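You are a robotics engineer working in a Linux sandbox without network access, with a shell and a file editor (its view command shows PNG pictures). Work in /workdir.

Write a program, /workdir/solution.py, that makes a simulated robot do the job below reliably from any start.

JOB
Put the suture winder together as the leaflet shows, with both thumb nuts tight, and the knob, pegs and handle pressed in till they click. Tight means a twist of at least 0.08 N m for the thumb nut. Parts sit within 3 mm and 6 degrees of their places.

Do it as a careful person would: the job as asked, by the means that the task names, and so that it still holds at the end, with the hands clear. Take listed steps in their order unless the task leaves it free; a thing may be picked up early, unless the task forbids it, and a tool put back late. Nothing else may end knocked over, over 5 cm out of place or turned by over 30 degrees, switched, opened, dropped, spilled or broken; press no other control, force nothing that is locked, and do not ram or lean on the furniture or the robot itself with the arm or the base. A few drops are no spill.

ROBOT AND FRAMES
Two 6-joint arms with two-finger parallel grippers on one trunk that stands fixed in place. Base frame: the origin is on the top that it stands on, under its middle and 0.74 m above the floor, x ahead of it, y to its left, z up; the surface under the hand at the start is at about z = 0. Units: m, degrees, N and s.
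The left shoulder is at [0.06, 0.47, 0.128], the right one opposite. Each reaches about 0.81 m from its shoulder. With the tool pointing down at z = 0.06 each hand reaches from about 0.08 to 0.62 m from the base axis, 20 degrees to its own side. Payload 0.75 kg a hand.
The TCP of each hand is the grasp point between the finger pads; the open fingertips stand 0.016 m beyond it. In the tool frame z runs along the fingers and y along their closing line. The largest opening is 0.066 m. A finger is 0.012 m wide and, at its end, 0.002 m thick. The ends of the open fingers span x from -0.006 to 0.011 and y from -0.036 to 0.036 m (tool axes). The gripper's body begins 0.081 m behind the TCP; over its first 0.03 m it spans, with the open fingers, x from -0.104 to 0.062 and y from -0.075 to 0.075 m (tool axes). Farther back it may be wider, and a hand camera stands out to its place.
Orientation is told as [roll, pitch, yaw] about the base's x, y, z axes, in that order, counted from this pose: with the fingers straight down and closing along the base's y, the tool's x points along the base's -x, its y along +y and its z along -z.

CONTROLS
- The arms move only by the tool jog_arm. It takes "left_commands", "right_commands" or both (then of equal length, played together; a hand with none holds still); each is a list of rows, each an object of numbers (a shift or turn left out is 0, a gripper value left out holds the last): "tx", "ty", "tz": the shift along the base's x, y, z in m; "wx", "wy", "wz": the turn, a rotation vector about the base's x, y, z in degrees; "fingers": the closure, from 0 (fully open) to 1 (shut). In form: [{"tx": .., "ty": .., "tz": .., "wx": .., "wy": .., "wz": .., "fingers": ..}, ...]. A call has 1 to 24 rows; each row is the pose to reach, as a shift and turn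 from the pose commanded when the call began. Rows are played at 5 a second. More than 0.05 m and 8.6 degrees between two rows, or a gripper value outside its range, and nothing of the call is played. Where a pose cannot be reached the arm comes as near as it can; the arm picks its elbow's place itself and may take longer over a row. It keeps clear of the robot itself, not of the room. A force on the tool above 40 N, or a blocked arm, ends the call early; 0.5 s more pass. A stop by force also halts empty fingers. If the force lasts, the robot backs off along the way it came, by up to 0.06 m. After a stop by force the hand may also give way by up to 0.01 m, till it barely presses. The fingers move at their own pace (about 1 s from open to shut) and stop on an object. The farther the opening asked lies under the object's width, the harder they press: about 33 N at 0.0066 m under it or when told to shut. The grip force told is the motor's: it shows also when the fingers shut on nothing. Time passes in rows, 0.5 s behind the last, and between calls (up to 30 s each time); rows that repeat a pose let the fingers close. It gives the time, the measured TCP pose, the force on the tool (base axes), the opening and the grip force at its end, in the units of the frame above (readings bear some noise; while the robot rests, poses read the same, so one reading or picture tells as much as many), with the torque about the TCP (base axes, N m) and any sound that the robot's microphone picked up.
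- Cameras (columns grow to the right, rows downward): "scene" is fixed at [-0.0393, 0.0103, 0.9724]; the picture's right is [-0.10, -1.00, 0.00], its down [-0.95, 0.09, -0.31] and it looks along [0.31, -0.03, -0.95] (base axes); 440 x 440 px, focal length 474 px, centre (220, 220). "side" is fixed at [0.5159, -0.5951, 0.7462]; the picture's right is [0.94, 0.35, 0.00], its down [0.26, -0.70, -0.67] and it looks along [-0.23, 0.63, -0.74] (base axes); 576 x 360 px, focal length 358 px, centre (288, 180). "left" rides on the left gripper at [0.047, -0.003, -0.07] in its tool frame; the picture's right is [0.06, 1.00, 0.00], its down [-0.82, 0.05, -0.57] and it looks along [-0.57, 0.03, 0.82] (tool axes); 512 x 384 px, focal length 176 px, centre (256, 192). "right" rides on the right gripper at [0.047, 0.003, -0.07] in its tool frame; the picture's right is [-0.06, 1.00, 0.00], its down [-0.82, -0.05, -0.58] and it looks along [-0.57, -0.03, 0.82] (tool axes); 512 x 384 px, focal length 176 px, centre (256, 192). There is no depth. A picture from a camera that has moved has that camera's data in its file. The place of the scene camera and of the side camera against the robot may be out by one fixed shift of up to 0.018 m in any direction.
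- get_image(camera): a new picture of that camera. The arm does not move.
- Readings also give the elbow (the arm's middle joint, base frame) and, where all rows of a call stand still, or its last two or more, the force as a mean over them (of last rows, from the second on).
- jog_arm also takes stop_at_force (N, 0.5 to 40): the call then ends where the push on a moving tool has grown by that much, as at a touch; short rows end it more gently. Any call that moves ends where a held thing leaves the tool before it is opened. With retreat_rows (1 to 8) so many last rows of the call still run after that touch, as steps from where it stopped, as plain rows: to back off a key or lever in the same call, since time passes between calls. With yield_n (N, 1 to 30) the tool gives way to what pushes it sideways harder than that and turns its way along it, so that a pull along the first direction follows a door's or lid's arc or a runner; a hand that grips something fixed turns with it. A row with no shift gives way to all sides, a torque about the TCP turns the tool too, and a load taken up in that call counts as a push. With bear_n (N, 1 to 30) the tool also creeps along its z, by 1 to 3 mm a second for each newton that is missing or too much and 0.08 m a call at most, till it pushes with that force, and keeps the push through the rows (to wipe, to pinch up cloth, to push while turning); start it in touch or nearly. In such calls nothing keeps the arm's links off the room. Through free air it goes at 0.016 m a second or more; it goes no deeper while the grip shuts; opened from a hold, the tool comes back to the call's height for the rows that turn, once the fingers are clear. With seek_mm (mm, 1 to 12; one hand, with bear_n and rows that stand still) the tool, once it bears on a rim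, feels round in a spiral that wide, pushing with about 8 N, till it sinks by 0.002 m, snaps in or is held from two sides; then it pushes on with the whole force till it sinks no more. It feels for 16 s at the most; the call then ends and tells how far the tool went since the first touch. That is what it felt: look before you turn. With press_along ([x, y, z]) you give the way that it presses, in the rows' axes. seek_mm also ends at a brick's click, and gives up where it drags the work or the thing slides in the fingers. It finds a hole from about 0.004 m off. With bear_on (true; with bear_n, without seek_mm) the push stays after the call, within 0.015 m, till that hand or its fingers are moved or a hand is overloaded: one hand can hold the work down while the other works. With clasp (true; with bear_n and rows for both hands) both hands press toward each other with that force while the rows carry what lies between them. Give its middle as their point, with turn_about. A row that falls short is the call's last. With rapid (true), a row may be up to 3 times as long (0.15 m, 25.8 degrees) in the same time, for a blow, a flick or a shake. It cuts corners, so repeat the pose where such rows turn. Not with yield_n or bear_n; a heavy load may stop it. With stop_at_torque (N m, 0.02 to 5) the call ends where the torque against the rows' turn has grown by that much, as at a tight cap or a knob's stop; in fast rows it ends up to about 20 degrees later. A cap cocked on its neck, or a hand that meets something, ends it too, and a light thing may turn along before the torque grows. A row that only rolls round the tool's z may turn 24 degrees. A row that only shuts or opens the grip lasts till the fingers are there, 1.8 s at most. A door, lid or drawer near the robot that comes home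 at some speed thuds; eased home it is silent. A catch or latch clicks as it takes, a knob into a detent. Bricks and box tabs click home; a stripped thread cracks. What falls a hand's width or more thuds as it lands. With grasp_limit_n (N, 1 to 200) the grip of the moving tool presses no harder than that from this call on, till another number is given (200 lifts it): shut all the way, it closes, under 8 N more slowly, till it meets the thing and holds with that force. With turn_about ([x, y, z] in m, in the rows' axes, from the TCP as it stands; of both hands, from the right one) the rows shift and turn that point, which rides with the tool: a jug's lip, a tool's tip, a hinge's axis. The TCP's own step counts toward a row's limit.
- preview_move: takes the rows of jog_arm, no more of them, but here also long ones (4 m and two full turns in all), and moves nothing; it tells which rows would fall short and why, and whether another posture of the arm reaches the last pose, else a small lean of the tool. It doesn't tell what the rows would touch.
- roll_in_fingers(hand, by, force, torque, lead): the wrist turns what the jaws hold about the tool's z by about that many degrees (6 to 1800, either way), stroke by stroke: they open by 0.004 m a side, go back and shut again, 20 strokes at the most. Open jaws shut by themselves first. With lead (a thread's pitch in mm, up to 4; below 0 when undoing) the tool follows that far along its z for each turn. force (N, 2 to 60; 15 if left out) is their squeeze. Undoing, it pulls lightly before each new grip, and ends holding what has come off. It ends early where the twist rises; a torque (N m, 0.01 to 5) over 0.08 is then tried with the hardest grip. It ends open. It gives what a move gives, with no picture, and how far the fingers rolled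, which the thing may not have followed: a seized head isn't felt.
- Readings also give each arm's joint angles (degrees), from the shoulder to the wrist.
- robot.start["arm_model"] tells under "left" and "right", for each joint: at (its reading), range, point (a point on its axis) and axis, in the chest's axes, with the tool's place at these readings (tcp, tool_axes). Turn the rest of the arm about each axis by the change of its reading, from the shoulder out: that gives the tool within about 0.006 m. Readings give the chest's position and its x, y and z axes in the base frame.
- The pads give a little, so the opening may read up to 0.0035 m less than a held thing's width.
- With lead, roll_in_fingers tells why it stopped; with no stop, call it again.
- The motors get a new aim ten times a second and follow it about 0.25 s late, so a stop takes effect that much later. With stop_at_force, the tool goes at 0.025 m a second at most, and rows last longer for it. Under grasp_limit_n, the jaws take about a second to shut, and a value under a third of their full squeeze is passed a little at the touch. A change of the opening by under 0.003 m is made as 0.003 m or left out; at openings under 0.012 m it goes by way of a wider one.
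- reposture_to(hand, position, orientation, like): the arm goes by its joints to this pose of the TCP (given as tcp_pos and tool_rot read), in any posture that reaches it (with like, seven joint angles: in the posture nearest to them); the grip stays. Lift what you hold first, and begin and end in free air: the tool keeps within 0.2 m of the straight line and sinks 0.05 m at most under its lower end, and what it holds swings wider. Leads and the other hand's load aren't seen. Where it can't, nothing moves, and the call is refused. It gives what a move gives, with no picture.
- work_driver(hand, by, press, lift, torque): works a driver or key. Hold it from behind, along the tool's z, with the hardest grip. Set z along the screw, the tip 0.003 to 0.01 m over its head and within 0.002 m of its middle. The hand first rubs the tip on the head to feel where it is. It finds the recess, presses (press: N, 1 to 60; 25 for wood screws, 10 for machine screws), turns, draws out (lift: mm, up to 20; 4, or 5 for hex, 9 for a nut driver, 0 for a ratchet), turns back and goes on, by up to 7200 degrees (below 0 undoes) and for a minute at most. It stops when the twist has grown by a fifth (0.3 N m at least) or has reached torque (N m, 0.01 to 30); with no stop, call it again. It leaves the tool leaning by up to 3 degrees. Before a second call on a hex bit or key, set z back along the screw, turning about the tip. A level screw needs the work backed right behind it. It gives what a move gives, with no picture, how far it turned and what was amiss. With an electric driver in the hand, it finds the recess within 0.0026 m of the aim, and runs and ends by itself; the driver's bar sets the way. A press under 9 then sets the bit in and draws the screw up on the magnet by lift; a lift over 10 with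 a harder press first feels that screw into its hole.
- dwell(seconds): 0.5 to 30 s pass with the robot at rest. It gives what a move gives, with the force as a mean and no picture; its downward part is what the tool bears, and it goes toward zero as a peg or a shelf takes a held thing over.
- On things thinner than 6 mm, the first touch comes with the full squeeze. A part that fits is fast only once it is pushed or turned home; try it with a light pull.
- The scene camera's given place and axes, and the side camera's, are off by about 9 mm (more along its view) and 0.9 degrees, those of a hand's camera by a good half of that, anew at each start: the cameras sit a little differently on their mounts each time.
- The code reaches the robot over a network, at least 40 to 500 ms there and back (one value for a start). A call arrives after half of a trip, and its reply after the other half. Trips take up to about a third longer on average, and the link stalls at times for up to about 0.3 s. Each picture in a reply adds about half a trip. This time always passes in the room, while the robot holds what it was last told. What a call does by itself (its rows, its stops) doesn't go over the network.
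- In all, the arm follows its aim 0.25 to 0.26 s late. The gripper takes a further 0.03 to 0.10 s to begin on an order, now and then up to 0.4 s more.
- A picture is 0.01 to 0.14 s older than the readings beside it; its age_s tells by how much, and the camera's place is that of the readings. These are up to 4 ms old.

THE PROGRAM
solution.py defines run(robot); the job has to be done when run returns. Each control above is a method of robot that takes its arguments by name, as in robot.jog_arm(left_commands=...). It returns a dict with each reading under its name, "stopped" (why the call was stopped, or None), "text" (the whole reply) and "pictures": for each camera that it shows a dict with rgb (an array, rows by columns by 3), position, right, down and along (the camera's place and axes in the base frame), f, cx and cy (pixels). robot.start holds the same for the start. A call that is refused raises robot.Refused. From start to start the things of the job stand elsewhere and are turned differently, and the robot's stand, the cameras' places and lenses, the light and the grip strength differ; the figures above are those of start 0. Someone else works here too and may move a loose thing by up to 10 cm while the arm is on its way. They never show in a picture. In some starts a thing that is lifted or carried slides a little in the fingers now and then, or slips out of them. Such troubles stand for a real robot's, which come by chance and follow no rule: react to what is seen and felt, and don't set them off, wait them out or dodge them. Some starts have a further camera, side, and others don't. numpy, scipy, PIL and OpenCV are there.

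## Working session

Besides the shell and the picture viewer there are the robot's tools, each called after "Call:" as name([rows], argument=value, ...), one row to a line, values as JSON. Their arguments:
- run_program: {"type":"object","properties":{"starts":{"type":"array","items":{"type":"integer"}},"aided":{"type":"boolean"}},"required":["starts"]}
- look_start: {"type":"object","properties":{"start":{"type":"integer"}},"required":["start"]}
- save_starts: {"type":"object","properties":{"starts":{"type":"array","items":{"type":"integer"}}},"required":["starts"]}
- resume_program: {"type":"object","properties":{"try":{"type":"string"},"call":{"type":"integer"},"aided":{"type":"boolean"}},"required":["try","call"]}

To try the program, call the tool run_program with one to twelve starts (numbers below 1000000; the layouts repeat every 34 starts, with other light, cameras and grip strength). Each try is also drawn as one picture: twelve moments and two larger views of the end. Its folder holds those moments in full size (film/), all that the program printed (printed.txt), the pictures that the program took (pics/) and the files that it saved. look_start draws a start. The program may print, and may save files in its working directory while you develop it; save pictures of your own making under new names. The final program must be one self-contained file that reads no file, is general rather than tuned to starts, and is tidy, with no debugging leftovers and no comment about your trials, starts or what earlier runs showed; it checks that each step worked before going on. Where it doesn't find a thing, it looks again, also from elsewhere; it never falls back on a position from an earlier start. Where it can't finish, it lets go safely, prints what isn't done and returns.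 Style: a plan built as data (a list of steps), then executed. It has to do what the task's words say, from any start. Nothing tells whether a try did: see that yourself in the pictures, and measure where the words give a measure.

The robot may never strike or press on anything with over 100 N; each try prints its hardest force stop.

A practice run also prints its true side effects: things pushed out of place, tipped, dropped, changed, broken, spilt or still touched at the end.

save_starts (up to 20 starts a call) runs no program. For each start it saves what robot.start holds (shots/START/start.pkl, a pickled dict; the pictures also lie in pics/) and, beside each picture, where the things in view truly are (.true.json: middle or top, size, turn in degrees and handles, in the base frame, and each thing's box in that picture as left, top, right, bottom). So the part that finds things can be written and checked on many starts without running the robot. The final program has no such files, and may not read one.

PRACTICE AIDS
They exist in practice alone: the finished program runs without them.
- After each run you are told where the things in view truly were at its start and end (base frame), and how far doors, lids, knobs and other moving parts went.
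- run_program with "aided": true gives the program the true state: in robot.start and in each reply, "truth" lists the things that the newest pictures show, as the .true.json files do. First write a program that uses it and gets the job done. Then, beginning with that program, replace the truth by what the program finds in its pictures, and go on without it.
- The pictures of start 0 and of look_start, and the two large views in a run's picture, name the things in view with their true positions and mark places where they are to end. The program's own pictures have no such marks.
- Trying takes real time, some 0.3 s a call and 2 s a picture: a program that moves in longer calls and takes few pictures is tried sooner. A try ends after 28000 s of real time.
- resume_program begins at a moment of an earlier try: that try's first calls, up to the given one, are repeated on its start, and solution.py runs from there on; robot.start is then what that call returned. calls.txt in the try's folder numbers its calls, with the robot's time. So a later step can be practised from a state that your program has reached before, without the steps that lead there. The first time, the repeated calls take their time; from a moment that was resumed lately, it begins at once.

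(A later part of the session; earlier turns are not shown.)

Call:
run_program(starts=[75,76,81,83,84,85,86,87,88,89,90,91])

```text
start 75: the program ran to its end; ended at 1212 s after 659 calls; force stops 0; side effects: none; picture: runs/057_start75/film.png
truly, at the start (base frame, m): winder base middle [0.233, 0.009, 0.04], turned 169.0 degrees; yellow line reel middle [0.291, 0.284, 0.055], turned -31.0 degrees; reel axle middle [0.198, 0.277, 0.022], turned -151.0 degrees; guide roller middle [0.424, -0.024, 0.01], turned -88.0 degrees; winding wheel middle [0.564, -0.346, 0.014], turned 60.0 degrees; crank wheel middle [0.385, -0.425, 0.014], turned 135.0 degrees; axle knob middle [0.225, 0.207, 0.022], turned -160.0 degrees; thumb nut middle [0.275, -0.21, 0.006], turned 160.0 degrees; thumb nut middle [0.287, -0.159, 0.006], turned -104.0 degrees; winding peg middle [0.369, -0.172, 0.038], turned -79.0 degrees; winding peg middle [0.377, -0.216, 0.038], turned -79.0 degrees; crank handle middle [0.207, -0.279, 0.008], turned -136.0 degrees; peg block middle [0.377, -0.216, 0.009], turned -79.0 degrees; spool rest middle [0.254, 0.27, 0.017], turned -70.0 degrees; leaflet middle [0.611, -0.026, 0.133], turned -95.0 degrees
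truly, at the end (base frame, m): winder base middle [0.233, 0.009, 0.04], turned 169.0 degrees; yellow line reel middle [0.313, -0.031, 0.061], turned -101.0 degrees; reel axle middle [0.317, -0.033, 0.066], turned -101.0 degrees; guide roller middle [0.331, 0.049, 0.062], turned -99.0 degrees; winding wheel middle [0.21, 0.049, 0.032], turned 167.0 degrees; crank wheel middle [0.14, 0.015, 0.032], turned 169.0 degrees; axle knob middle [0.288, -0.027, 0.066], turned -101.0 degrees; thumb nut middle [0.14, 0.015, 0.053], turned 42.0 degrees; thumb nut middle [0.21, 0.049, 0.053], turned 163.0 degrees; winding peg middle [0.238, 0.043, 0.052], turned -2.0 degrees; winding peg middle [0.181, 0.055, 0.052], turned 11.0 degrees; crank handle middle [0.116, 0.019, 0.043], turned -2.0 degrees; spool rest middle [0.249, 0.27, 0.017], turned -67.0 degrees; peg block middle [0.377, -0.215, 0.009], turned -80.0 degrees
Mishap with the axle: the fingers didn't shut squarely on the axle.
calls 659 shots 129 real 850 cpu 57

start 76: the program ran to its end; ended at 930 s after 571 calls; force stops 0; side effects: none; picture: runs/057_start76/film.png
truly, at the start (base frame, m): winder base middle [0.366, -0.032, 0.04], turned -89.0 degrees; yellow line reel middle [0.387, 0.235, 0.055], turned -62.0 degrees; reel axle middle [0.304, 0.278, 0.022], turned 178.0 degrees; guide roller middle [0.494, -0.061, 0.01], turned -45.0 degrees; winding wheel middle [0.441, -0.246, 0.014], turned -90.0 degrees; crank wheel middle [0.335, -0.284, 0.014], turned -68.0 degrees; axle knob middle [0.291, 0.204, 0.022], turned 169.0 degrees; thumb nut middle [0.148, -0.068, 0.006], turned -96.0 degrees; thumb nut middle [0.224, -0.106, 0.006], turned 72.0 degrees; winding peg middle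 [0.235, -0.216, 0.038], turned -102.0 degrees; winding peg middle [0.226, -0.26, 0.038], turned -102.0 degrees; crank handle middle [0.556, -0.414, 0.008], turned -30.0 degrees; peg block middle [0.226, -0.26, 0.009], turned -102.0 degrees; spool rest middle [0.348, 0.243, 0.017], turned -101.0 degrees; leaflet middle [0.633, -0.068, 0.133], turned -91.0 degrees
truly, at the end (base frame, m): winder base middle [0.366, -0.032, 0.04], turned -89.0 degrees; yellow line reel middle [0.391, 0.055, 0.061], turned 1.0 degrees; reel axle middle [0.39, 0.056, 0.066], turned 0.0 degrees; guide roller middle [0.307, 0.055, 0.062], turned -43.0 degrees; winding wheel middle [0.331, -0.062, 0.032], turned -89.0 degrees; crank wheel middle [0.379, -0.124, 0.032], turned -89.0 degrees; axle knob middle [0.39, 0.027, 0.066], turned -180.0 degrees; thumb nut middle [0.379, -0.125, 0.053], turned -138.0 degrees; thumb nut middle [0.332, -0.063, 0.053], turned -106.0 degrees; winding peg middle [0.331, -0.033, 0.053], turned -50.0 degrees; winding peg middle [0.332, -0.091, 0.052], turned -62.0 degrees; crank handle middle [0.38, -0.149, 0.043], turned -62.0 degrees; peg block middle [0.226, -0.261, 0.009], turned -102.0 degrees; spool rest middle [0.348, 0.243, 0.017], turned -101.0 degrees
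calls 571 shots 126 real 722 cpu 103

start 81: the program ran to its end; ended at 1013 s after 563 calls; force stops 0; side effects: none; picture: runs/057_start81/film.png
truly, at the start (base frame, m): winder base middle [0.401, -0.034, 0.04], turned -95.0 degrees; yellow line reel middle [0.284, 0.228, 0.055], turned -68.0 degrees; reel axle middle [0.206, 0.279, 0.022], turned 172.0 degrees; guide roller middle [0.202, -0.005, 0.01], turned 128.0 degrees; winding wheel middle [0.501, -0.289, 0.014], turned -165.0 degrees; crank wheel middle [0.507, -0.448, 0.014], turned 87.0 degrees; axle knob middle [0.185, 0.207, 0.022], turned 163.0 degrees; thumb nut middle [0.107, -0.248, 0.006], turned 133.0 degrees; thumb nut middle [0.423, -0.324, 0.006], turned -100.0 degrees; winding peg middle [0.317, -0.247, 0.038], turned -86.0 degrees; winding peg middle [0.32, -0.292, 0.038], turned -86.0 degrees; crank handle middle [0.237, -0.143, 0.008], turned 66.0 degrees; peg block middle [0.32, -0.292, 0.009], turned -86.0 degrees; spool rest middle [0.246, 0.24, 0.017], turned -107.0 degrees; leaflet middle [0.625, -0.003, 0.133], turned -89.0 degrees
truly, at the end (base frame, m): winder base middle [0.401, -0.034, 0.04], turned -95.0 degrees; yellow line reel middle [0.435, 0.05, 0.061], turned -5.0 degrees; reel axle middle [0.434, 0.052, 0.066], turned -6.0 degrees; guide roller middle [0.352, 0.059, 0.062], turned 133.0 degrees; winding wheel middle [0.363, -0.06, 0.032], turned 84.0 degrees; crank wheel middle [0.405, -0.127, 0.032], turned -92.0 degrees; axle knob middle [0.432, 0.022, 0.066], turned 174.0 degrees; thumb nut middle [0.404, -0.127, 0.053], turned -77.0 degrees; thumb nut middle [0.364, -0.061, 0.053], turned -7.0 degrees; winding peg middle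 [0.36, -0.088, 0.052], turned 162.0 degrees; winding peg middle [0.366, -0.031, 0.052], turned -75.0 degrees; crank handle middle [0.404, -0.152, 0.043], turned -79.0 degrees; peg block middle [0.319, -0.291, 0.009], turned -85.0 degrees; spool rest middle [0.248, 0.24, 0.017], turned -106.0 degrees
Mishap with the first nut: the first nut isn't where it was seen.
calls 563 shots 122 real 727 cpu 52

start 83: the program ran to its end; ended at 1062 s after 591 calls; force stops 0; side effects: none; picture: runs/057_start83/film.png
truly, at the start (base frame, m): winder base middle [0.356, 0.032, 0.04], turned 165.0 degrees; yellow line reel middle [0.46, 0.31, 0.055], turned -47.0 degrees; reel axle middle [0.369, 0.329, 0.022], turned -167.0 degrees; guide roller middle [0.141, -0.029, 0.01], turned -57.0 degrees; winding wheel middle [0.544, -0.322, 0.014], turned -28.0 degrees; crank wheel middle [0.433, -0.361, 0.014], turned 97.0 degrees; axle knob middle [0.375, 0.255, 0.022], turned -176.0 degrees; thumb nut middle [0.355, -0.423, 0.006], turned 173.0 degrees; thumb nut middle [0.123, -0.143, 0.006], turned 160.0 degrees; winding peg middle [0.36, -0.136, 0.038], turned -115.0 degrees; winding peg middle [0.341, -0.176, 0.038], turned -115.0 degrees; crank handle middle [0.453, -0.225, 0.008], turned 149.0 degrees; peg block middle [0.341, -0.176, 0.009], turned -115.0 degrees; spool rest middle [0.42, 0.307, 0.017], turned -86.0 degrees; leaflet middle [0.632, -0.015, 0.133], turned -90.0 degrees
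truly, at the end (base frame, m): winder base middle [0.356, 0.032, 0.04], turned 165.0 degrees; yellow line reel middle [0.434, -0.014, 0.061], turned -105.0 degrees; reel axle middle [0.435, -0.015, 0.066], turned 75.0 degrees; guide roller middle [0.456, 0.065, 0.062], turned 7.0 degrees; winding wheel middle [0.336, 0.073, 0.032], turned -16.0 degrees; crank wheel middle [0.264, 0.044, 0.032], turned 164.0 degrees; axle knob middle [0.406, -0.008, 0.066], turned -105.0 degrees; thumb nut middle [0.336, 0.073, 0.053], turned -81.0 degrees; thumb nut middle [0.264, 0.044, 0.053], turned -8.0 degrees; winding peg middle [0.365, 0.065, 0.052], turned 3.0 degrees; winding peg middle [0.308, 0.081, 0.052], turned 161.0 degrees; crank handle middle [0.24, 0.051, 0.043], turned -169.0 degrees; spool rest middle [0.423, 0.308, 0.017], turned -85.0 degrees; peg block middle [0.34, -0.179, 0.009], turned -115.0 degrees
Mishap with the second nut: the second nut isn't where it was seen.
calls 591 shots 123 real 791 cpu 88

start 84: the program ran to its end; ended at 1038 s after 541 calls; force stops 0; side effects: none; picture: runs/057_start84/film.png
truly, at the start (base frame, m): winder base middle [0.271, -0.015, 0.04], turned -90.0 degrees; yellow line reel middle [0.359, 0.275, 0.055], turned -51.0 degrees; reel axle middle [0.269, 0.3, 0.022], turned -171.0 degrees; guide roller middle [0.172, 0.261, 0.01], turned 95.0 degrees; winding wheel middle [0.07, -0.104, 0.014], turned -175.0 degrees; crank wheel middle [0.056, -0.322, 0.014], turned -30.0 degrees; axle knob middle [0.271, 0.226, 0.022], turned 180.0 degrees; thumb nut middle [0.388, -0.064, 0.006], turned -44.0 degrees; thumb nut middle [0.307, -0.273, 0.006], turned 8.0 degrees; winding peg middle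 [0.207, -0.271, 0.038], turned -70.0 degrees; winding peg middle [0.222, -0.313, 0.038], turned -70.0 degrees; crank handle middle [0.514, -0.352, 0.008], turned -51.0 degrees; spool rest middle [0.319, 0.275, 0.017], turned -90.0 degrees; leaflet middle [0.523, -0.018, 0.133], turned -90.0 degrees; peg block middle [0.222, -0.313, 0.009], turned -70.0 degrees
truly, at the end (base frame, m): winder base middle [0.271, -0.015, 0.04], turned -90.0 degrees; yellow line reel middle [0.297, 0.071, 0.061], turned 0.0 degrees; reel axle middle [0.296, 0.073, 0.066], turned 0.0 degrees; guide roller middle [0.213, 0.073, 0.062], turned -4.0 degrees; winding wheel middle [0.236, -0.045, 0.032], turned -92.0 degrees; crank wheel middle [0.283, -0.108, 0.032], turned -84.0 degrees; axle knob middle [0.296, 0.043, 0.066], turned 180.0 degrees; thumb nut middle [0.283, -0.108, 0.053], turned -88.0 degrees; thumb nut middle [0.236, -0.045, 0.053], turned -104.0 degrees; winding peg middle [0.237, -0.016, 0.052], turned -5.0 degrees; winding peg middle [0.236, -0.074, 0.052], turned -159.0 degrees; crank handle middle [0.285, -0.133, 0.043], turned -74.0 degrees; peg block middle [0.22, -0.314, 0.009], turned -70.0 degrees; spool rest middle [0.321, 0.277, 0.017], turned -90.0 degrees
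Mishap with the second nut: the second nut isn't where it was seen.
calls 541 shots 121 real 675 cpu 60

start 85: the program ran to its end; ended at 1210 s after 613 calls; force stops 0; side effects: none; picture: runs/057_start85/film.png
truly, at the start (base frame, m): winder base middle [0.263, -0.04, 0.04], turned 7.0 degrees; yellow line reel middle [0.367, 0.22, 0.055], turned -47.0 degrees; reel axle middle [0.275, 0.239, 0.022], turned -167.0 degrees; guide roller middle [0.446, -0.038, 0.01], turned 171.0 degrees; winding wheel middle [0.391, -0.205, 0.014], turned -166.0 degrees; crank wheel middle [0.077, -0.253, 0.014], turned 20.0 degrees; axle knob middle [0.282, 0.165, 0.022], turned -176.0 degrees; thumb nut middle [0.341, -0.293, 0.006], turned -90.0 degrees; thumb nut middle [0.198, -0.234, 0.006], turned -140.0 degrees; winding peg middle [0.262, -0.263, 0.038], turned -93.0 degrees; winding peg middle [0.26, -0.308, 0.038], turned -93.0 degrees; crank handle middle [0.537, -0.283, 0.008], turned -37.0 degrees; spool rest middle [0.327, 0.217, 0.017], turned -86.0 degrees; peg block middle [0.26, -0.308, 0.009], turned -93.0 degrees; leaflet middle [0.582, -0.015, 0.133], turned -90.0 degrees
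truly, at the end (base frame, m): winder base middle [0.263, -0.04, 0.04], turned 7.0 degrees; yellow line reel middle [0.174, -0.025, 0.061], turned 97.0 degrees; reel axle middle [0.172, -0.026, 0.066], turned 97.0 degrees; guide roller middle [0.183, -0.108, 0.062], turned -102.0 degrees; winding wheel middle [0.297, -0.071, 0.032], turned 10.0 degrees; crank wheel middle [0.353, -0.016, 0.032], turned 7.0 degrees; axle knob middle [0.202, -0.023, 0.066], turned -83.0 degrees; thumb nut middle [0.353, -0.016, 0.053], turned 41.0 degrees; thumb nut middle [0.297, -0.071, 0.053], turned -25.0 degrees; winding peg middle [0.269, -0.076, 0.052], turned -176.0 degrees; winding peg middle [0.325, -0.066, 0.052], turned 47.0 degrees; crank handle middle [0.378, -0.013, 0.043], turned -74.0 degrees; peg block middle [0.259, -0.309, 0.009], turned -92.0 degrees; spool rest middle [0.328, 0.217, 0.017], turned -86.0 degrees
calls 613 shots 127 real 775 cpu 58

start 86: the program ran to its end; ended at 932 s after 557 calls; force stops 0; side effects: none; picture: runs/057_start86/film.png
truly, at the start (base frame, m): winder base middle [0.403, 0.019, 0.04], turned -90.0 degrees; yellow line reel middle [0.438, 0.305, 0.055], turned -57.0 degrees; reel axle middle [0.35, 0.339, 0.022], turned -177.0 degrees; guide roller middle [0.259, -0.154, 0.01], turned 6.0 degrees; winding wheel middle [0.54, -0.347, 0.014], turned 87.0 degrees; crank wheel middle [0.048, -0.129, 0.014], turned -96.0 degrees; axle knob middle [0.345, 0.265, 0.022], turned 174.0 degrees; thumb nut middle [0.318, -0.174, 0.006], turned 31.0 degrees; thumb nut middle [0.406, -0.392, 0.006], turned -11.0 degrees; winding peg middle [0.341, -0.273, 0.038], turned -106.0 degrees; winding peg middle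 [0.329, -0.317, 0.038], turned -106.0 degrees; crank handle middle [0.455, -0.258, 0.008], turned -108.0 degrees; spool rest middle [0.398, 0.309, 0.017], turned -95.0 degrees; peg block middle [0.329, -0.317, 0.009], turned -106.0 degrees; leaflet middle [0.621, -0.035, 0.133], turned -92.0 degrees
truly, at the end (base frame, m): winder base middle [0.403, 0.019, 0.04], turned -90.0 degrees; yellow line reel middle [0.429, 0.106, 0.061], turned 0.0 degrees; reel axle middle [0.428, 0.108, 0.066], turned 0.0 degrees; guide roller middle [0.345, 0.107, 0.062], turned 107.0 degrees; winding wheel middle [0.367, -0.011, 0.032], turned 90.0 degrees; crank wheel middle [0.414, -0.073, 0.032], turned -92.0 degrees; axle knob middle [0.428, 0.078, 0.066], turned 0.0 degrees; thumb nut middle [0.414, -0.074, 0.053], turned -141.0 degrees; thumb nut middle [0.368, -0.011, 0.053], turned 165.0 degrees; winding peg middle [0.367, -0.04, 0.052], turned 153.0 degrees; winding peg middle [0.367, 0.017, 0.052], turned -132.0 degrees; crank handle middle [0.413, -0.098, 0.043], turned -72.0 degrees; peg block middle [0.327, -0.318, 0.009], turned -106.0 degrees; spool rest middle [0.397, 0.31, 0.017], turned -95.0 degrees
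calls 557 shots 122 real 656 cpu 53

start 87: the program ran to its end; ended at 1070 s after 559 calls; force stops 0; side effects: none; picture: runs/057_start87/film.png
truly, at the start (base frame, m): winder base middle [0.32, 0.013, 0.04], turned -104.0 degrees; yellow line reel middle [0.383, 0.295, 0.055], turned -64.0 degrees; reel axle middle [0.301, 0.339, 0.022], turned 176.0 degrees; guide roller middle [0.154, 0.215, 0.01], turned 11.0 degrees; winding wheel middle [0.432, -0.294, 0.014], turned -7.0 degrees; crank wheel middle [0.401, -0.46, 0.014], turned -119.0 degrees; axle knob middle [0.286, 0.266, 0.022], turned 167.0 degrees; thumb nut middle [0.17, -0.253, 0.006], turned -34.0 degrees; thumb nut middle [0.159, -0.329, 0.006], turned -109.0 degrees; winding peg middle [0.317, -0.225, 0.038], turned -88.0 degrees; winding peg middle [0.318, -0.27, 0.038], turned -88.0 degrees; crank handle middle [0.632, -0.266, 0.008], turned 34.0 degrees; spool rest middle [0.344, 0.304, 0.017], turned -103.0 degrees; peg block middle [0.318, -0.27, 0.009], turned -88.0 degrees; leaflet middle [0.6, -0.007, 0.133], turned -80.0 degrees
truly, at the end (base frame, m): winder base middle [0.32, 0.013, 0.04], turned -104.0 degrees; yellow line reel middle [0.366, 0.092, 0.061], turned -14.0 degrees; reel axle middle [0.366, 0.094, 0.066], turned -14.0 degrees; guide roller middle [0.285, 0.112, 0.062], turned 67.0 degrees; winding wheel middle [0.279, -0.008, 0.032], turned 75.0 degrees; crank wheel middle [0.311, -0.079, 0.032], turned -106.0 degrees; axle knob middle [0.359, 0.065, 0.066], turned 166.0 degrees; thumb nut middle [0.31, -0.08, 0.053], turned -73.0 degrees; thumb nut middle [0.279, -0.008, 0.053], turned -15.0 degrees; winding peg middle [0.272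, -0.035, 0.052], turned -57.0 degrees; winding peg middle [0.287, 0.021, 0.052], turned -89.0 degrees; crank handle middle [0.303, -0.103, 0.043], turned -23.0 degrees; peg block middle [0.318, -0.27, 0.009], turned -88.0 degrees; spool rest middle [0.344, 0.304, 0.017], turned -103.0 degrees
calls 559 shots 124 real 773 cpu 93

start 88: the program ran to its end; ended at 1034 s after 622 calls; force stops 0; side effects: none; picture: runs/057_start88/film.png
truly, at the start (base frame, m): winder base middle [0.222, -0.046, 0.04], turned -160.0 degrees; yellow line reel middle [0.284, 0.272, 0.055], turned -35.0 degrees; reel axle middle [0.19, 0.273, 0.022], turned -155.0 degrees; guide roller middle [0.324, 0.118, 0.01], turned 125.0 degrees; winding wheel middle [0.437, -0.251, 0.014], turned -31.0 degrees; crank wheel middle [0.545, -0.408, 0.014], turned 48.0 degrees; axle knob middle [0.212, 0.201, 0.022], turned -164.0 degrees; thumb nut middle [0.194, -0.351, 0.006], turned 121.0 degrees; thumb nut middle [0.411, -0.341, 0.006], turned 152.0 degrees; winding peg middle [0.328, -0.269, 0.038], turned -88.0 degrees; winding peg middle [0.33, -0.314, 0.038], turned -88.0 degrees; crank handle middle [0.548, -0.267, 0.008], turned -76.0 degrees; peg block middle [0.33, -0.314, 0.009], turned -88.0 degrees; spool rest middle [0.245, 0.262, 0.017], turned -74.0 degrees; leaflet middle [0.625, -0.011, 0.133], turned -88.0 degrees
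truly, at the end (base frame, m): winder base middle [0.222, -0.046, 0.04], turned -160.0 degrees; yellow line reel middle [0.312, -0.04, 0.061], turned 110.0 degrees; reel axle middle [0.314, -0.04, 0.066], turned -70.0 degrees; guide roller middle [0.285, 0.039, 0.062], turned 34.0 degrees; winding wheel middle [0.183, -0.023, 0.032], turned 20.0 degrees; crank wheel middle [0.139, -0.088, 0.032], turned -159.0 degrees; axle knob middle [0.286, -0.05, 0.066], turned -70.0 degrees; thumb nut middle [0.182, -0.023, 0.053], turned -25.0 degrees; thumb nut middle [0.139, -0.088, 0.053], turned 161.0 degrees; winding peg middle [0.21, -0.013, 0.052], turned -125.0 degrees; winding peg middle [0.156, -0.033, 0.052], turned -109.0 degrees; crank handle middle [0.116, -0.096, 0.043], turned -151.0 degrees; peg block middle [0.331, -0.316, 0.009], turned -87.0 degrees; spool rest middle [0.245, 0.262, 0.017], turned -74.0 degrees
Mishap with the second peg: the second peg isn't where it was seen.
Mishap with the second peg: the second peg isn't where it was seen.
calls 622 shots 137 real 771 cpu 115

start 89: the program ran to its end; ended at 1062 s after 618 calls; force stops 0; side effects: none; picture: runs/057_start89/film.png
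truly, at the start (base frame, m): winder base middle [0.368, 0.005, 0.04], turned -93.0 degrees; yellow line reel middle [0.361, 0.275, 0.055], turned -68.0 degrees; reel axle middle [0.282, 0.326, 0.022], turned 172.0 degrees; guide roller middle [0.105, 0.059, 0.01], turned 71.0 degrees; winding wheel middle [0.14, -0.232, 0.014], turned -41.0 degrees; crank wheel middle [0.392, -0.304, 0.014], turned 96.0 degrees; axle knob middle [0.262, 0.254, 0.022], turned 163.0 degrees; thumb nut middle [0.193, 0.12, 0.006], turned 113.0 degrees; thumb nut middle [0.216, 0.027, 0.006], turned -87.0 degrees; winding peg middle [0.287, -0.194, 0.038], turned -101.0 degrees; winding peg middle [0.278, -0.238, 0.038], turned -101.0 degrees; crank handle middle [0.259, -0.422, 0.008], turned -123.0 degrees; peg block middle [0.278, -0.238, 0.009], turned -101.0 degrees; leaflet middle [0.575, 0.007, 0.133], turned -89.0 degrees; spool rest middle [0.323, 0.286, 0.017], turned -107.0 degrees
truly, at the end (base frame, m): winder base middle [0.368, 0.005, 0.04], turned -93.0 degrees; yellow line reel middle [0.399, 0.09, 0.061], turned -3.0 degrees; reel axle middle [0.398, 0.092, 0.066], turned -3.0 degrees; guide roller middle [0.315, 0.095, 0.062], turned 71.0 degrees; winding wheel middle [0.332, -0.023, 0.032], turned 86.0 degrees; crank wheel middle [0.376, -0.087, 0.032], turned -93.0 degrees; axle knob middle [0.396, 0.063, 0.066], turned 177.0 degrees; thumb nut middle [0.332, -0.023, 0.053], turned 29.0 degrees; thumb nut middle [0.376, -0.088, 0.053], turned -176.0 degrees; winding peg middle [0.333, 0.006, 0.053], turned 128.0 degrees; winding peg middle [0.33, -0.052, 0.052], turned -81.0 degrees; crank handle middle [0.375, -0.112, 0.043], turned -82.0 degrees; spool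 rest middle [0.322, 0.287, 0.017], turned -107.0 degrees; peg block middle [0.278, -0.239, 0.009], turned -101.0 degrees
Mishap with the knob: the fingers didn't shut squarely on the knob.
Mishap with the roller: the roller sticks.
Mishap with the second nut: the second nut isn't where it was seen.
calls 618 shots 128 real 732 cpu 82

start 90: the program ran to its end; ended at 1223 s after 591 calls; force stops 0; side effects: none; picture: runs/057_start90/film.png
truly, at the start (base frame, m): winder base middle [0.35, -0.005, 0.04], turned -82.0 degrees; yellow line reel middle [0.419, 0.325, 0.055], turned -45.0 degrees; reel axle middle [0.327, 0.342, 0.022], turned -165.0 degrees; guide roller middle [0.117, 0.148, 0.01], turned 5.0 degrees; winding wheel middle [0.393, -0.246, 0.014], turned 179.0 degrees; crank wheel middle [0.518, -0.374, 0.014], turned 141.0 degrees; axle knob middle [0.335, 0.268, 0.022], turned -174.0 degrees; thumb nut middle [0.463, -0.203, 0.006], turned -100.0 degrees; thumb nut middle [0.331, -0.43, 0.006], turned -66.0 degrees; winding peg middle [0.251, -0.252, 0.038], turned -53.0 degrees; winding peg middle [0.278, -0.288, 0.038], turned -53.0 degrees; crank handle middle [0.153, -0.165, 0.008], turned -136.0 degrees; spool rest middle [0.379, 0.321, 0.017], turned -84.0 degrees; peg block middle [0.278, -0.288, 0.009], turned -53.0 degrees; leaflet middle [0.631, 0.027, 0.133], turned -90.0 degrees
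truly, at the end (base frame, m): winder base middle [0.35, -0.005, 0.04], turned -82.0 degrees; yellow line reel middle [0.365, 0.085, 0.061], turned 8.0 degrees; reel axle middle [0.363, 0.086, 0.066], turned 8.0 degrees; guide roller middle [0.281, 0.075, 0.062], turned -87.0 degrees; winding wheel middle [0.32, -0.039, 0.032], turned 99.0 degrees; crank wheel middle [0.374, -0.094, 0.032], turned -82.0 degrees; axle knob middle [0.367, 0.057, 0.066], turned 8.0 degrees; thumb nut middle [0.374, -0.095, 0.053], turned 42.0 degrees; thumb nut middle [0.32, -0.039, 0.053], turned 175.0 degrees; winding peg middle [0.324, -0.067, 0.052], turned 4.0 degrees; winding peg middle [0.315, -0.01, 0.052], turned 96.0 degrees; crank handle middle [0.378, -0.119, 0.043], turned -81.0 degrees; peg block middle [0.275, -0.29, 0.009], turned -53.0 degrees; spool rest middle [0.379, 0.321, 0.017], turned -84.0 degrees
calls 591 shots 132 real 808 cpu 84

start 91: the program ran to its end; ended at 1056 s after 631 calls; force stops 0; side effects: none; picture: runs/057_start91/film.png
truly, at the start (base frame, m): winder base middle [0.409, 0.019, 0.04], turned 86.0 degrees; yellow line reel middle [0.424, 0.314, 0.055], turned -53.0 degrees; reel axle middle [0.335, 0.344, 0.022], turned -173.0 degrees; guide roller middle [0.269, -0.053, 0.01], turned -43.0 degrees; winding wheel middle [0.48, -0.238, 0.014], turned -90.0 degrees; crank wheel middle [0.582, -0.308, 0.014], turned 165.0 degrees; axle knob middle [0.334, 0.269, 0.022], turned 178.0 degrees; thumb nut middle [0.323, -0.175, 0.006], turned 103.0 degrees; thumb nut middle [0.166, -0.008, 0.006], turned 70.0 degrees; winding peg middle [0.388, -0.295, 0.038], turned -116.0 degrees; winding peg middle [0.369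, -0.336, 0.038], turned -116.0 degrees; crank handle middle [0.223, -0.293, 0.008], turned -9.0 degrees; spool rest middle [0.384, 0.316, 0.017], turned -92.0 degrees; peg block middle [0.369, -0.336, 0.009], turned -116.0 degrees; leaflet middle [0.634, -0.014, 0.133], turned -90.0 degrees
truly, at the end (base frame, m): winder base middle [0.409, 0.019, 0.04], turned 86.0 degrees; yellow line reel middle [0.379, -0.065, 0.061], turned -4.0 degrees; reel axle middle [0.378, -0.067, 0.066], turned -4.0 degrees; guide roller middle [0.461, -0.072, 0.062], turned -37.0 degrees; winding wheel middle [0.446, 0.047, 0.032], turned -94.0 degrees; crank wheel middle [0.403, 0.112, 0.032], turned 85.0 degrees; axle knob middle [0.38, -0.038, 0.066], turned 176.0 degrees; thumb nut middle [0.446, 0.046, 0.053], turned -79.0 degrees; thumb nut middle [0.403, 0.112, 0.053], turned 51.0 degrees; winding peg middle [0.443, 0.017, 0.052], turned 125.0 degrees; winding peg middle [0.448, 0.075, 0.052], turned -163.0 degrees; crank handle middle [0.405, 0.137, 0.043], turned 48.0 degrees; peg block middle [0.37, -0.335, 0.009], turned -115.0 degrees; spool rest middle [0.384, 0.316, 0.017], turned -92.0 degrees
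calls 631 shots 129 real 776 cpu 81
```

```bash
cd /workdir; grep -H "square up" runs/057_*/dev.txt | awk -F'[/:]' '{printf "%s %s; ", $2, $4} END {print ""}' | sed 's/057_start//g; s/ *square up//g' | cut -c1-900; sed -n '/== mount handle/,/== mount first peg/p' runs/057_start84/dev.txt | cut -c1-200
```

```text
75 3.31; 75 0.96; 75 1.59; 76 -3.61; 76 -0.67; 76 0.26; 81 -4.09; 81 1.65; 81 3.55; 83 1.26; 83 5.6; 83 7.73; 84 0.01; 84 -0.74; 84 -0.07; 85 -3.25; 85 -3.45; 85 -2.91; 86 1.36; 86 1.13; 86 3.1; 87 -5.7; 87 3.58; 87 2.4; 88 -2.53; 88 -1.49; 88 -2.1; 89 -4.12; 89 -2.5; 89 -4.35; 90 -0.1; 90 3.89; 90 -2.12; 91 -7.23; 91 0.75; 91 -4.58; 
== mount handle call 431 shot 87 t 844 real 550
   holes -3.0
find handle 1 [(1.83,[513,-352,7])]
  twins [1.55, 1.32]
   plan 2.74 right 
   reach 0.93 []
   ends [0.95 0.95] 0.87
   reach 0.94 []
   ends [0.94 0.96] 0.77
   closed 14.5 33.2
   in hand 0.95 [-0.1   0.21  0.72 -0.25  0.61  0.48] []
   peck [0. 0. 0.] [0. 0. 0.]
   in hand 0.94 [-0.68  0.36  1.88 -0.3   0.06  0.69] ['base', 'rest']
   in hand 0.91 [-0.95  0.42  2.51 -0.3  -0.45  0.75] ['base', 'rest']
   feed short 8.6 off 0.2 F [ 0. -3.  7.] op 14.5 
   feed short 8.5 off 0.1 F [-2. -4. 11.] op 14.5 
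   peck [1.5 1.  0. ] [0.02 0.02 0.  ]
   in hand 0.95 [-1.    0.39  2.87 -0.31 -0.7   0.78] ['base', 'rest']
   in hand 0.85 [-1.02  0.35  2.67 -0.29 -0.79  0.7 ] ['base', 'rest']
   feed short 8.7 off 2.0 F [2. 0. 6.] op 14.5 
   feed short 8.3 off 2.7 F [-0. -3. 10.] op 14.5 
   peck [-1.   1.5  0. ] [-0.26 -0.18  0.  ]
   in hand 0.87 [-1.1   0.34  2.9  -0.29 -0.97  0.69] ['base', 'rest']
   in hand 0.88 [-1.04  0.35  2.84 -0.29 -1.05  0.72] ['base', 'rest']
   feed short 8.0 off 2.2 F [-5. -3.  6.] op 14.5 
   feed short 3.6 off 2.7 F [-6. -2.  4.] op 14.5 
   feed short 0.2 off 2.6 F [0. 5. 4.] op 14.5 
   press 4 2 [8] short -1.2 off 2.8 F [-1.  0.  8.] op 14.5 
   press 8 2 [11] short -1.6 off 2.9 F [-1.  0. 11.] op 14.5 
   press 12 3 [14] short -2.4 off 3.6 F [ 2.  6. 12.] op 14.5 
   shifted handle ((0.58), (0.76)) [ 0.52 -0.46  4.53 -1.52 -0.05  0.2 ]
   in hand ((0.58), (0.76)) [-2.03  0.42  4.18 -0.26 -2.5   0.66] ['base', 'rest']
   square up 0.01
   seated? [-1.39  5.69] 1.69
Done: mount the handle.
== mount first peg call 478 shot 101 t 926 real 595
```

```bash
cd /workdir; sed -n '/== mount second peg/,$p' runs/057_start88/dev.txt | cut -c1-170 | head -40; echo ------; sed -n '/== mount knob/,/== mount winding/p' runs/057_start89/dev.txt | cut -c1-170 | head -90
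```

```text
== mount second peg call 521 shot 104 t 810 real 576
   holes 3.0
find second peg 1 [(0.77,[332,250,11])]
   plan 4.28 left 
   reach ((0.12), (0.29)) ['rest']
Mishap with the second peg: the second peg isn't where it was seen.
   holes 3.0
find second peg 1 [(1.03,[335,250,11])]
   plan 4.29 left 
   reach ((0.41), (0.4)) ['rest']
Mishap with the second peg: the second peg isn't where it was seen.
   holes 3.0
find second peg 1 [(0.5,[225,-109,17]),(0.38,[148,-37,53]),(0.37,[152,-30,58])]
find block 3 [(1.58,[323,-314,9]),(1.27,[324,-314,9]),(1.19,[323,-315,9])]
find second peg 3 [(0.61,[325,-312,38]),(0.6,[321,-355,38]),(0.57,[332,255,11])]
find block 5 [(2.01,[325,-318,9])]
find second peg 5 [(0.55,[324,-313,38]),(0.55,[332,255,11]),(0.42,[326,-272,38])]
find block 15 [(2.01,[325,-315,9])]
find second peg 15 [(0.72,[345,-314,21]),(0.72,[345,-314,21]),(0.7,[324,-313,38])]
find second peg 1 [(1.89,[325,-313,38]),(1.29,[346,-310,21]),(0.33,[327,-358,38])]
   plan 0.24 right 
   reach ((0.43), (0.38)) ['block']
   reach ((0.55), (0.54)) ['block']
   closed 5.6 27.8
   in hand ((0.64), (0.67)) [-0.18 -0.05  0.04  0.08 -0.4  -0.  ] ['block']
   peck [0. 0. 0.] [0. 0. 0.]
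   in hand ((0.47), (0.55)) [-0.18 -0.05  0.04  0.08 -0.4  -0.  ] ['base', 'rest', 'block']
   in hand ((0.43), (0.46)) [-0.18 -0.05  0.04  0.08 -0.4  -0.  ] ['base', 'block']
   feed short 6.9 off 0.2 F [1. 4. 6.] op 5.6 
   feed short 4.4 off 0.9 F [1. 4. 8.] op 5.6 
   feed short 3.1 off 0.6 F [ 0.  4. 10.] op 5.6 
   feed short 2.8 off 0.6 F [-1. -0.  8.] op 5.6 
   feed short 2.6 off 1.0 F [-1.  4. 11.] op 5.6 
   press 4 4 [13] short 2.3 off 1.1 F [ 0.  5. 12.] op 5.6 
   press 8 4 [12] short -0.2 off 0.6 F [2. 7. 9.] op 5.6 
   press 12 5 [12] short -2.2 off 0.5 F [ 2.  4. 11.] op 5.6 
   in hand ((0.57), (0.7)) [-0.12 -0.08  0.19  0.15 -0.52  0.  ] ['base']
   square up -2.1
   seated? [-0.96  1.04] 0.64
Done: mount the second peg.
------
== mount knob call 129 shot 34 t 224 real 202
find knob 1 [(2.15,[259,252,21]),(2.15,[259,252,21])]
   bracing 3.68 left
   plan 3.21 right 
   reach ((0.76), (0.76)) ['base', 'rest']
   ends [0.79 0.78] 0.52
   reach 0.85 ['rest']
   ends [0.85 0.86] 0.64
   closed 28.6 26.2
Mishap with the knob: the fingers didn't shut squarely on the knob.
find knob 1 [(1.99,[259,252,22]),(1.99,[259,252,21])]
   bracing 3.64 left
   plan 3.17 right 
   reach ((0.79), (0.76)) ['rest']
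   ends [0.76 0.79] 0.55
   reach ((0.78), (0.79)) ['rest']
   ends [0.75 0.8 ] 0.63
   closed 22.9 25.6
   in hand 0.91 [ 1.28 -0.21  1.59  0.75  0.66  0.7 ] ['rest']
   reach 0.98 ['base', 'rest']
   reach 0.98 ['base', 'rest']
   closed 22.5 25.8
   in hand 0.86 [ 1.65 -0.21  1.27  0.94  2.08  0.88] ['base', 'rest']
   in hand 0.84 [ 1.84 -0.19  1.01  1.07  2.94  1.  ] ['base', 'rest']
   feed short 12.5 off 1.5 F [-8. -8.  0.] op 22.9 
   feed short 8.6 off 0.1 F [ -9. -10.   2.] op 22.9 
   feed short 3.8 off 0.1 F [-8. -9.  3.] op 22.9 
   feed short 1.5 off 0.7 F [-12. -16.   3.] op 22.9 
   feed short 1.0 off 0.9 F [-13. -16.   4.] op 22.9 
   feed short 0.2 off 1.1 F [-14. -20.   6.] op 22.9 
   press 4 0 [7, 5] short 0.2 off 1.1 F [ 3. -4.  0.] op 22.9 
   press 8 0 [13, 9] short 0.2 off 1.1 F [ 2. -8.  2.] op 22.9 
   press 12 0 [20, 11] short 0.1 off 1.1 F [  4. -10.  -0.] op 22.9 
   press 16 2 [20, 17] short -0.6 off 1.0 F [ -1. -17.   0.] op 22.9 
   seated? [0.87 0.55] 2.77
Done: mount the knob.
== mount roller call 188 shot 46 t 316 real 258
find roller 1 [(2.28,[103,57,10])]
   seated? [-51.8 213.3] 0.08
   plan 0.74 left 
   reach 1.0 ['rest']
   reach 1.0 []
   closed 22.9 26.0
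   in hand 0.98 [ 0.88  0.02 -2.67 -0.03 -0.18 -0.01] []
   in hand 0.97 [ 1.04  0.02 -2.83 -0.23 -0.02 -0.08] ['base', 'rest', 'block']
   in hand 0.93 [ 1.15  0.02 -2.88 -0.28  0.44 -0.09] ['base', 'rest']
   feed short 27.1 off 1.9 F [-3.  4.  8.] op 22.9 
   feed short 26.4 off 2.1 F [ 1. -7. 18.] op 22.9 
   feed short 26.4 off 2.1 F [ 1. -5. 14.] op 22.9 
   feed short 25.9 off 2.4 F [ 2. -9. 19.] op 23.1 
   in hand 0.94 [ 1.23  0.08 -3.53 -0.26 -0.27 -0.02] ['base', 'rest']
   seek 2 short 19.5 off 11.8 F [ 2. -5. -1.] op 22.9 
   shifted roller ((0.41), (0.94)) [ 0.31 -2.55 -3.5  17.58  0.95  0.64]
   in hand ((0.41), (0.94)) [ 4.19  0.08 -5.79 -0.48 25.81  0.17] ['base', 'rest']
Mishap with the roller: the roller sticks.
   in hand 0.96 [ 4.27 -0.07 -6.21 -0.39 25.3   0.26] ['base', 'rest']
   in hand 0.97 [ 4.35 -0.11 -6.36 -0.41 25.17  0.28] ['base', 'rest']
   feed short 23.0 off 0.4 F [ 0. -2.  4.] op 22.5 
   feed short 19.5 off 0.3 F [ 1. -3.  4.] op 22.5 
   feed short 15.7 off 0.3 F [ 1. -3.  4.] op 22.5 
   feed short 12.0 off 0.4 F [ 2. -3.  5.] op 22.5 
   feed short 7.5 off 0.1 F [ 1. -1.  4.] op 22.7 
   feed short 4.2 off 0.2 F [ 1. -2.  5.] op 22.7 
   feed short 1.7 off 0.1 F [ 0. -1. 11.] op 22.7 
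   feed short 1.5 off 0.1 F [-2.  2. 10.] op 22.7 
   seated? [1.74 0.37] 0.02
   seated? [1.74 0.37] 0.02
Done: mount the roller.
== mount winding wheel call 232 shot 57 t 390 real 304
```

```bash
cd /workdir; sed -n '/== mount axle/,/== mount knob/p' runs/057_start75/dev.txt | cut -c1-170 | head -50; cat src/h_world.py | sed -n 95,256p | cut -c1-150
```

```text
== mount axle call 93 shot 27 t 219 real 199
find axle 1 [(1.88,[199,275,22]),(1.88,[199,275,22])]
   seated? [-122.95  255.89] 121.78
   plan 3.31 left 
   reach ((0.7), (0.73)) ['rest']
   reach ((0.66), (0.68)) ['rest']
   closed 26.0 21.6
Mishap with the axle: the fingers didn't shut squarely on the axle.
find axle 1 [(1.43,[195,273,22]),(1.4,[196,273,22]),(0.8,[187,323,19])]
   seated? [-124.91  253.07] 121.81
   plan 3.21 left 
   shifted rest ((0.26), (0.93)) [ 4.09  0.41  0.19  0.45  0.4  -0.74]
   reach ((0.72), (0.68)) ['rest']
   reach ((0.67), (0.68)) ['rest']
   closed 22.7 20.9
   in hand ((0.78), (0.8)) [-1.65 -0.88  0.77  0.13  0.04 -0.83] ['rest']
   in hand 0.94 [-1.53 -1.02  0.79  0.14  0.01 -0.96] ['base', 'block']
   in hand 0.94 [-1.55 -1.09  0.87  0.14 -0.06 -1.01] ['base', 'block']
   feed short 50.7 off 1.7 F [ 18. -17.  -2.] op 22.7 
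   feed short 46.0 off 0.5 F [ 18. -16.  -1.] op 22.7 
   feed short 41.4 off 0.8 F [ 18. -17.  -1.] op 22.7 
   feed short 37.3 off 0.6 F [ 17. -16.  -1.] op 22.7 
   feed short 32.8 off 1.0 F [ 17. -16.  -2.] op 22.7 
   feed short 28.8 off 1.0 F [ 16. -16.  -2.] op 22.7 
   feed short 25.0 off 0.9 F [ 16. -14.  -2.] op 22.7 
   feed short 21.9 off 0.5 F [ 15. -15.  -2.] op 22.7 
   feed short 16.9 off 0.6 F [ 15. -14.  -2.] op 22.7 
   feed short 12.9 off 1.0 F [ 16. -14.  -2.] op 22.7 
   feed short 8.3 off 0.6 F [ 14. -14.  -2.] op 22.7 
   feed short 4.8 off 0.6 F [ 14. -14.  -2.] op 22.7 
   feed short 0.7 off 0.9 F [ 14. -13.  -2.] op 22.7 
   feed short 0.3 off 0.8 F [ 15. -15.  -4.] op 22.7 
   feed short 0.3 off 0.5 F [ 19. -18.  -4.] op 22.7 
   seated? [0.13 0.83] 1.17
   seated? [0.13 0.83] 1.17
Done: mount the axle.
== mount knob call 140 shot 37 t 290 real 242
        shot = Shot(arm, picture, arm.joints, arm.opening, self.robot_parts(arm))
        pixels = np.mgrid[8:picture.size[0]:12, 8:picture.size[1]:12].reshape(2, -1).T
        depth, paint = cast(self.bodies(shot), picture.rays(pixels))
        colours = picture.smooth[pixels[:, 1], pixels[:, 0]][(paint == PAINT["table"]) & (depth < 0.6)]
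        colours = colours[(abs(hue(colours) - PAINT_MEAN[PAINT["table"]]) < [0.8, 0.17, 0.17]).all(1)]
        if len(colours) > 60:
            arm.gains = TABLE_COLOUR / np.median(colours[colours[:, 1] >= np.median(colours[:, 1])], axis=0)
        picture.balance(arm.gains)
        return shot

    def outline_fit(self, shot, thing, guess=None):
        """Fits a thing's outline to the picture, near where it is believed to be or near a guess."""
        view = inverse(shot.frame())
        start, doubt = view @ thing.frame(), self.belief.doubt(thing, shot) + shot.noise(thing)
        if guess is not None:
            start, doubt = view @ guess, spread_of((4, 4, 10), 3)
        found = fit(shot.picture, thing.shape, start, doubt, self.bodies(shot, [thing]))
        found.pull += found.information @ difference(start, view @ thing.frame())
        return found

    def believe(self, shot, thing, found, least_share=0.5):
        if found.share >= least_share:
            self.belief.update(thing, shot, found, shot.noise(thing))
        return found.share >= least_share

    def measure(self, shot, thing):
        """Believes what a picture shows of a thing if its outline lies well on the edges."""
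        return self.believe(shot, thing, self.outline_fit(shot, thing))

    def track(self, shot, thing, doubt, far_doubt=None):
        """Measures a thing that may have shifted by about `doubt` or, if that fits much better, by far more."""
        thing.loosen(doubt)
        found = self.outline_fit(shot, thing)
        self.shares = round(found.share, 2)  # dev
        if found.points > 12 and found.share < 0.8:
            covariance = self.belief.covariance.copy()
            thing.loosen(15 * doubt if far_doubt is None else far_doubt)
            far = self.outline_fit(shot, thing)
            self.shares = (round(found.share, 2), round(far.share, 2))  # dev
            if far.share > max(found.share + 0.15, 0.55 if far_doubt is None else 0.7):
                log("   shifted", thing.name, self.shares, difference(far.frame, found.frame) / U6)
                return self.believe(shot, thing, far)
            self.belief.covariance = covariance
        return self.believe(shot, thing, found)

    def turn_round(self, shot, thing):
        """Believes a lying part to be the other way round if its outline fits clearly better so; tells if it is."""
        frame = thing.frame()
        pivot = pose(carry(frame, np.array(LOOKS[thing.kind].anchor) * MM))
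        turned = pivot @ pose(rotation=rz(np.pi)) @ inverse(pivot) @ frame
        *shares, share = [self.outline_fit(shot, thing, guess).share for guess in (None, frame, turned)]
        log("   ends", np.array(shares), share)
        if abs(frame[2, 2]) < 0.5 and share > max(max(shares) + 0.12, 0.7):
            thing.put(None, turned, ON_TABLE)
            thing.ends_known, thing.letdowns = True, []
            return True
        return False

    def measure_fingers(self, shot):
        arm = shot.arm
        found = fit(shot.picture, fingers_at(shot.opening), inverse(arm.camera.local),
                    self.belief.doubt(arm.fingers, arm.camera), [])
        if found.share < 0.8:
            return False
        self.belief.update(arm.fingers, arm.camera, found)
        return True

    # ------------------------------------------------------------ getting about

    def obstacles(self, arm, without=(), other_at=None):
        """What an arm must keep clear of; as long as the leaflet isn't found, that is all under its height."""
        points = [thing.points() for thing in self.known() if thing not in without and thing is not arm.held]
        if not self.things["leaflet"].known:
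            roof = np.mgrid[-0.5:0.8:0.02, -0.7:0.7:0.02, 0.275:0.28].reshape(3, -1).T
            points.append(roof[norm_of(roof - SHOULDERS[arm.hand]) > 0.33])
        other = arm.partner
        middles, radii = arm_balls(other.hand, other.posture() if other_at is None else other_at, other.balls())
        small = radii < 0.011
        return Obstacles(np.vstack(points + [middles[small]]), np.c_[middles, radii + 0.012][~small])

    def route(self, arm, goal, obstacles, opening, room):
        """Postures that take the arm to goal with room to spare: the shortest way over a map of possible stops."""
        start, balls = arm.posture(), arm.balls(opening)

        def gaps(postures):
            return obstacles.gaps(*arm_balls(arm.hand, postures, balls), far=0.03)

        ends, end_tools = gaps(np.array([start, goal])), forward(arm.hand, np.array([start, goal]))

        def spare(postures):
            """Near the ends of the way there need be no more room than at the ends."""
            apart = cdist(forward(arm.hand, postures)[:, :3, 3], end_tools[:, :3, 3])
            return gaps(postures) - np.minimum(room, (np.minimum(0.6 * ends, ends - 0.001) + 0.15 * apart).min(1))

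        def free(a, b):
            way = np.linspace(a, b, 2 + int(abs((b - a) * SWEEP).max() / (1.5 * DEG)))
            return all(spare(way[::stride]).min() >= 0 for stride in (6, 1))

        if free(start, goal):
            return [goal]
        chance, stops = np.random.default_rng(len(arm.trail)), arm.trail[-30:]
        for tool, posture in zip(end_tools, (start, goal)):
            ways = np.vstack([EZ, -tool[:3, 2], 0.6 * (rz(np.arange(6) * 60 * DEG) @ [1, 0, 1])])
            stops += list(backward(arm.hand, shifted(tool, np.vstack([0.05 * ways, 0.12 * ways[:2]]))))
            stops += list(posture + np.outer((8, 18, 32, 50), [0, -1, 0.15, 0, 0.3, 0]) * DEG)
        stops += [np.r_[waist, np.radians([-8, elbow, 0, wrist, roll])] for waist in np.linspace(start[0], goal[0], 5)
                  for elbow, wrist in ((78, 100), (55, 118)) for roll in (-90, 0, 90)]
        for count in (0, 60, 300):
            stops += list(start + chance.random((count, 1)) * (goal - start) + chance.normal(size=(count, 6)) * 0.35)
            places = np.array([stop for stop in stops if leeway(stop) > 0] + [start])
            places = np.vstack([start, goal, places[spare(places) >= 0]])
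            if way := shortest_way(cdist(places * SWEEP, places * SWEEP) + 0.05, lambda a, b: free(*places[[a, b]])):
                return places[way]
        return None

    def travel(self, arm, goal, opening=None):
        """Takes the arm to a posture by a free way."""
        for attempt in range(3):
            widest, obstacles = max(arm.opening, opening or 0), self.obstacles(arm)
            ways = (self.route(arm, goal, obstacles, widest, room) for room in (0.022, 0.012))
            way = next((way for way in ways if way is not None), None)
            if way is None:
                raise Trouble(f"there is no free way for the {arm.hand} arm")
            arm.trail += list(way)
            try:
                return arm.follow(way, (0.03 if arm.held else 0.045) / (1 + attempt), opening)
            except Stopped:
                if attempt == 2:
                    raise

    def park(self, arm):
        if abs(PARKED[arm.hand] - arm.posture()).max() > 5 * DEG:
            self.travel(arm, PARKED[arm.hand])

    def bring(self, arm, goal, opening=None):
        """Takes an arm to a posture with the other one out of its way."""
        self.park(arm.partner)
        self.travel(arm, goal, opening)

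    def viewpoint(self, arm, point, distance, facing=None, lean=0.0):
        """A free posture from which the hand's camera sees a point, looking along `facing` if it can."""
        turns = rz(np.radians(np.arange(0, 360, 20)))
        leans = np.radians([0, 15, 30, 45])
        rotations = (turns[:, None, None] @ ry(leans)[:, None] @ turns.swapaxes(1, 2)[:, None, None]
                     @ turns @ TOOL_DOWN)
        rotations, tilts = rotations.reshape(-1, 3, 3), np.tile(np.repeat(leans, len(turns)), len(turns))
        sight = arm.camera.local[:3, 3] + distance * unit([-0.2, 0, 1])
        postures = backward(arm.hand, pose(point - rotations @ sight, rotations))
        if facing is None:
            costs = 0.2 * abs(postures - arm.posture()).sum(1)
        else:
            costs = np.linalg.norm(rotations[:, :2, 0] + [np.cos(facing), np.sin(facing)], axis=1)
        costs = costs + 2 * abs(tilts - lean)
        usable = np.flatnonzero(leeway(postures) > 4 * DEG)
        obstacles = self.obstacles(arm, other_at=PARKED[arm.partner.hand])
        order = usable[np.argsort(costs[usable])]
        for first in range(0, min(len(order), 240), 12):
            batch = postures[order[first:first + 12]]
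            free = obstacles.gaps(*arm_balls(arm.hand, batch, arm.balls(FULL_OPENING)), far=0.03) > 0.02
            if free.any():
                return batch[free][0]
        return None
```

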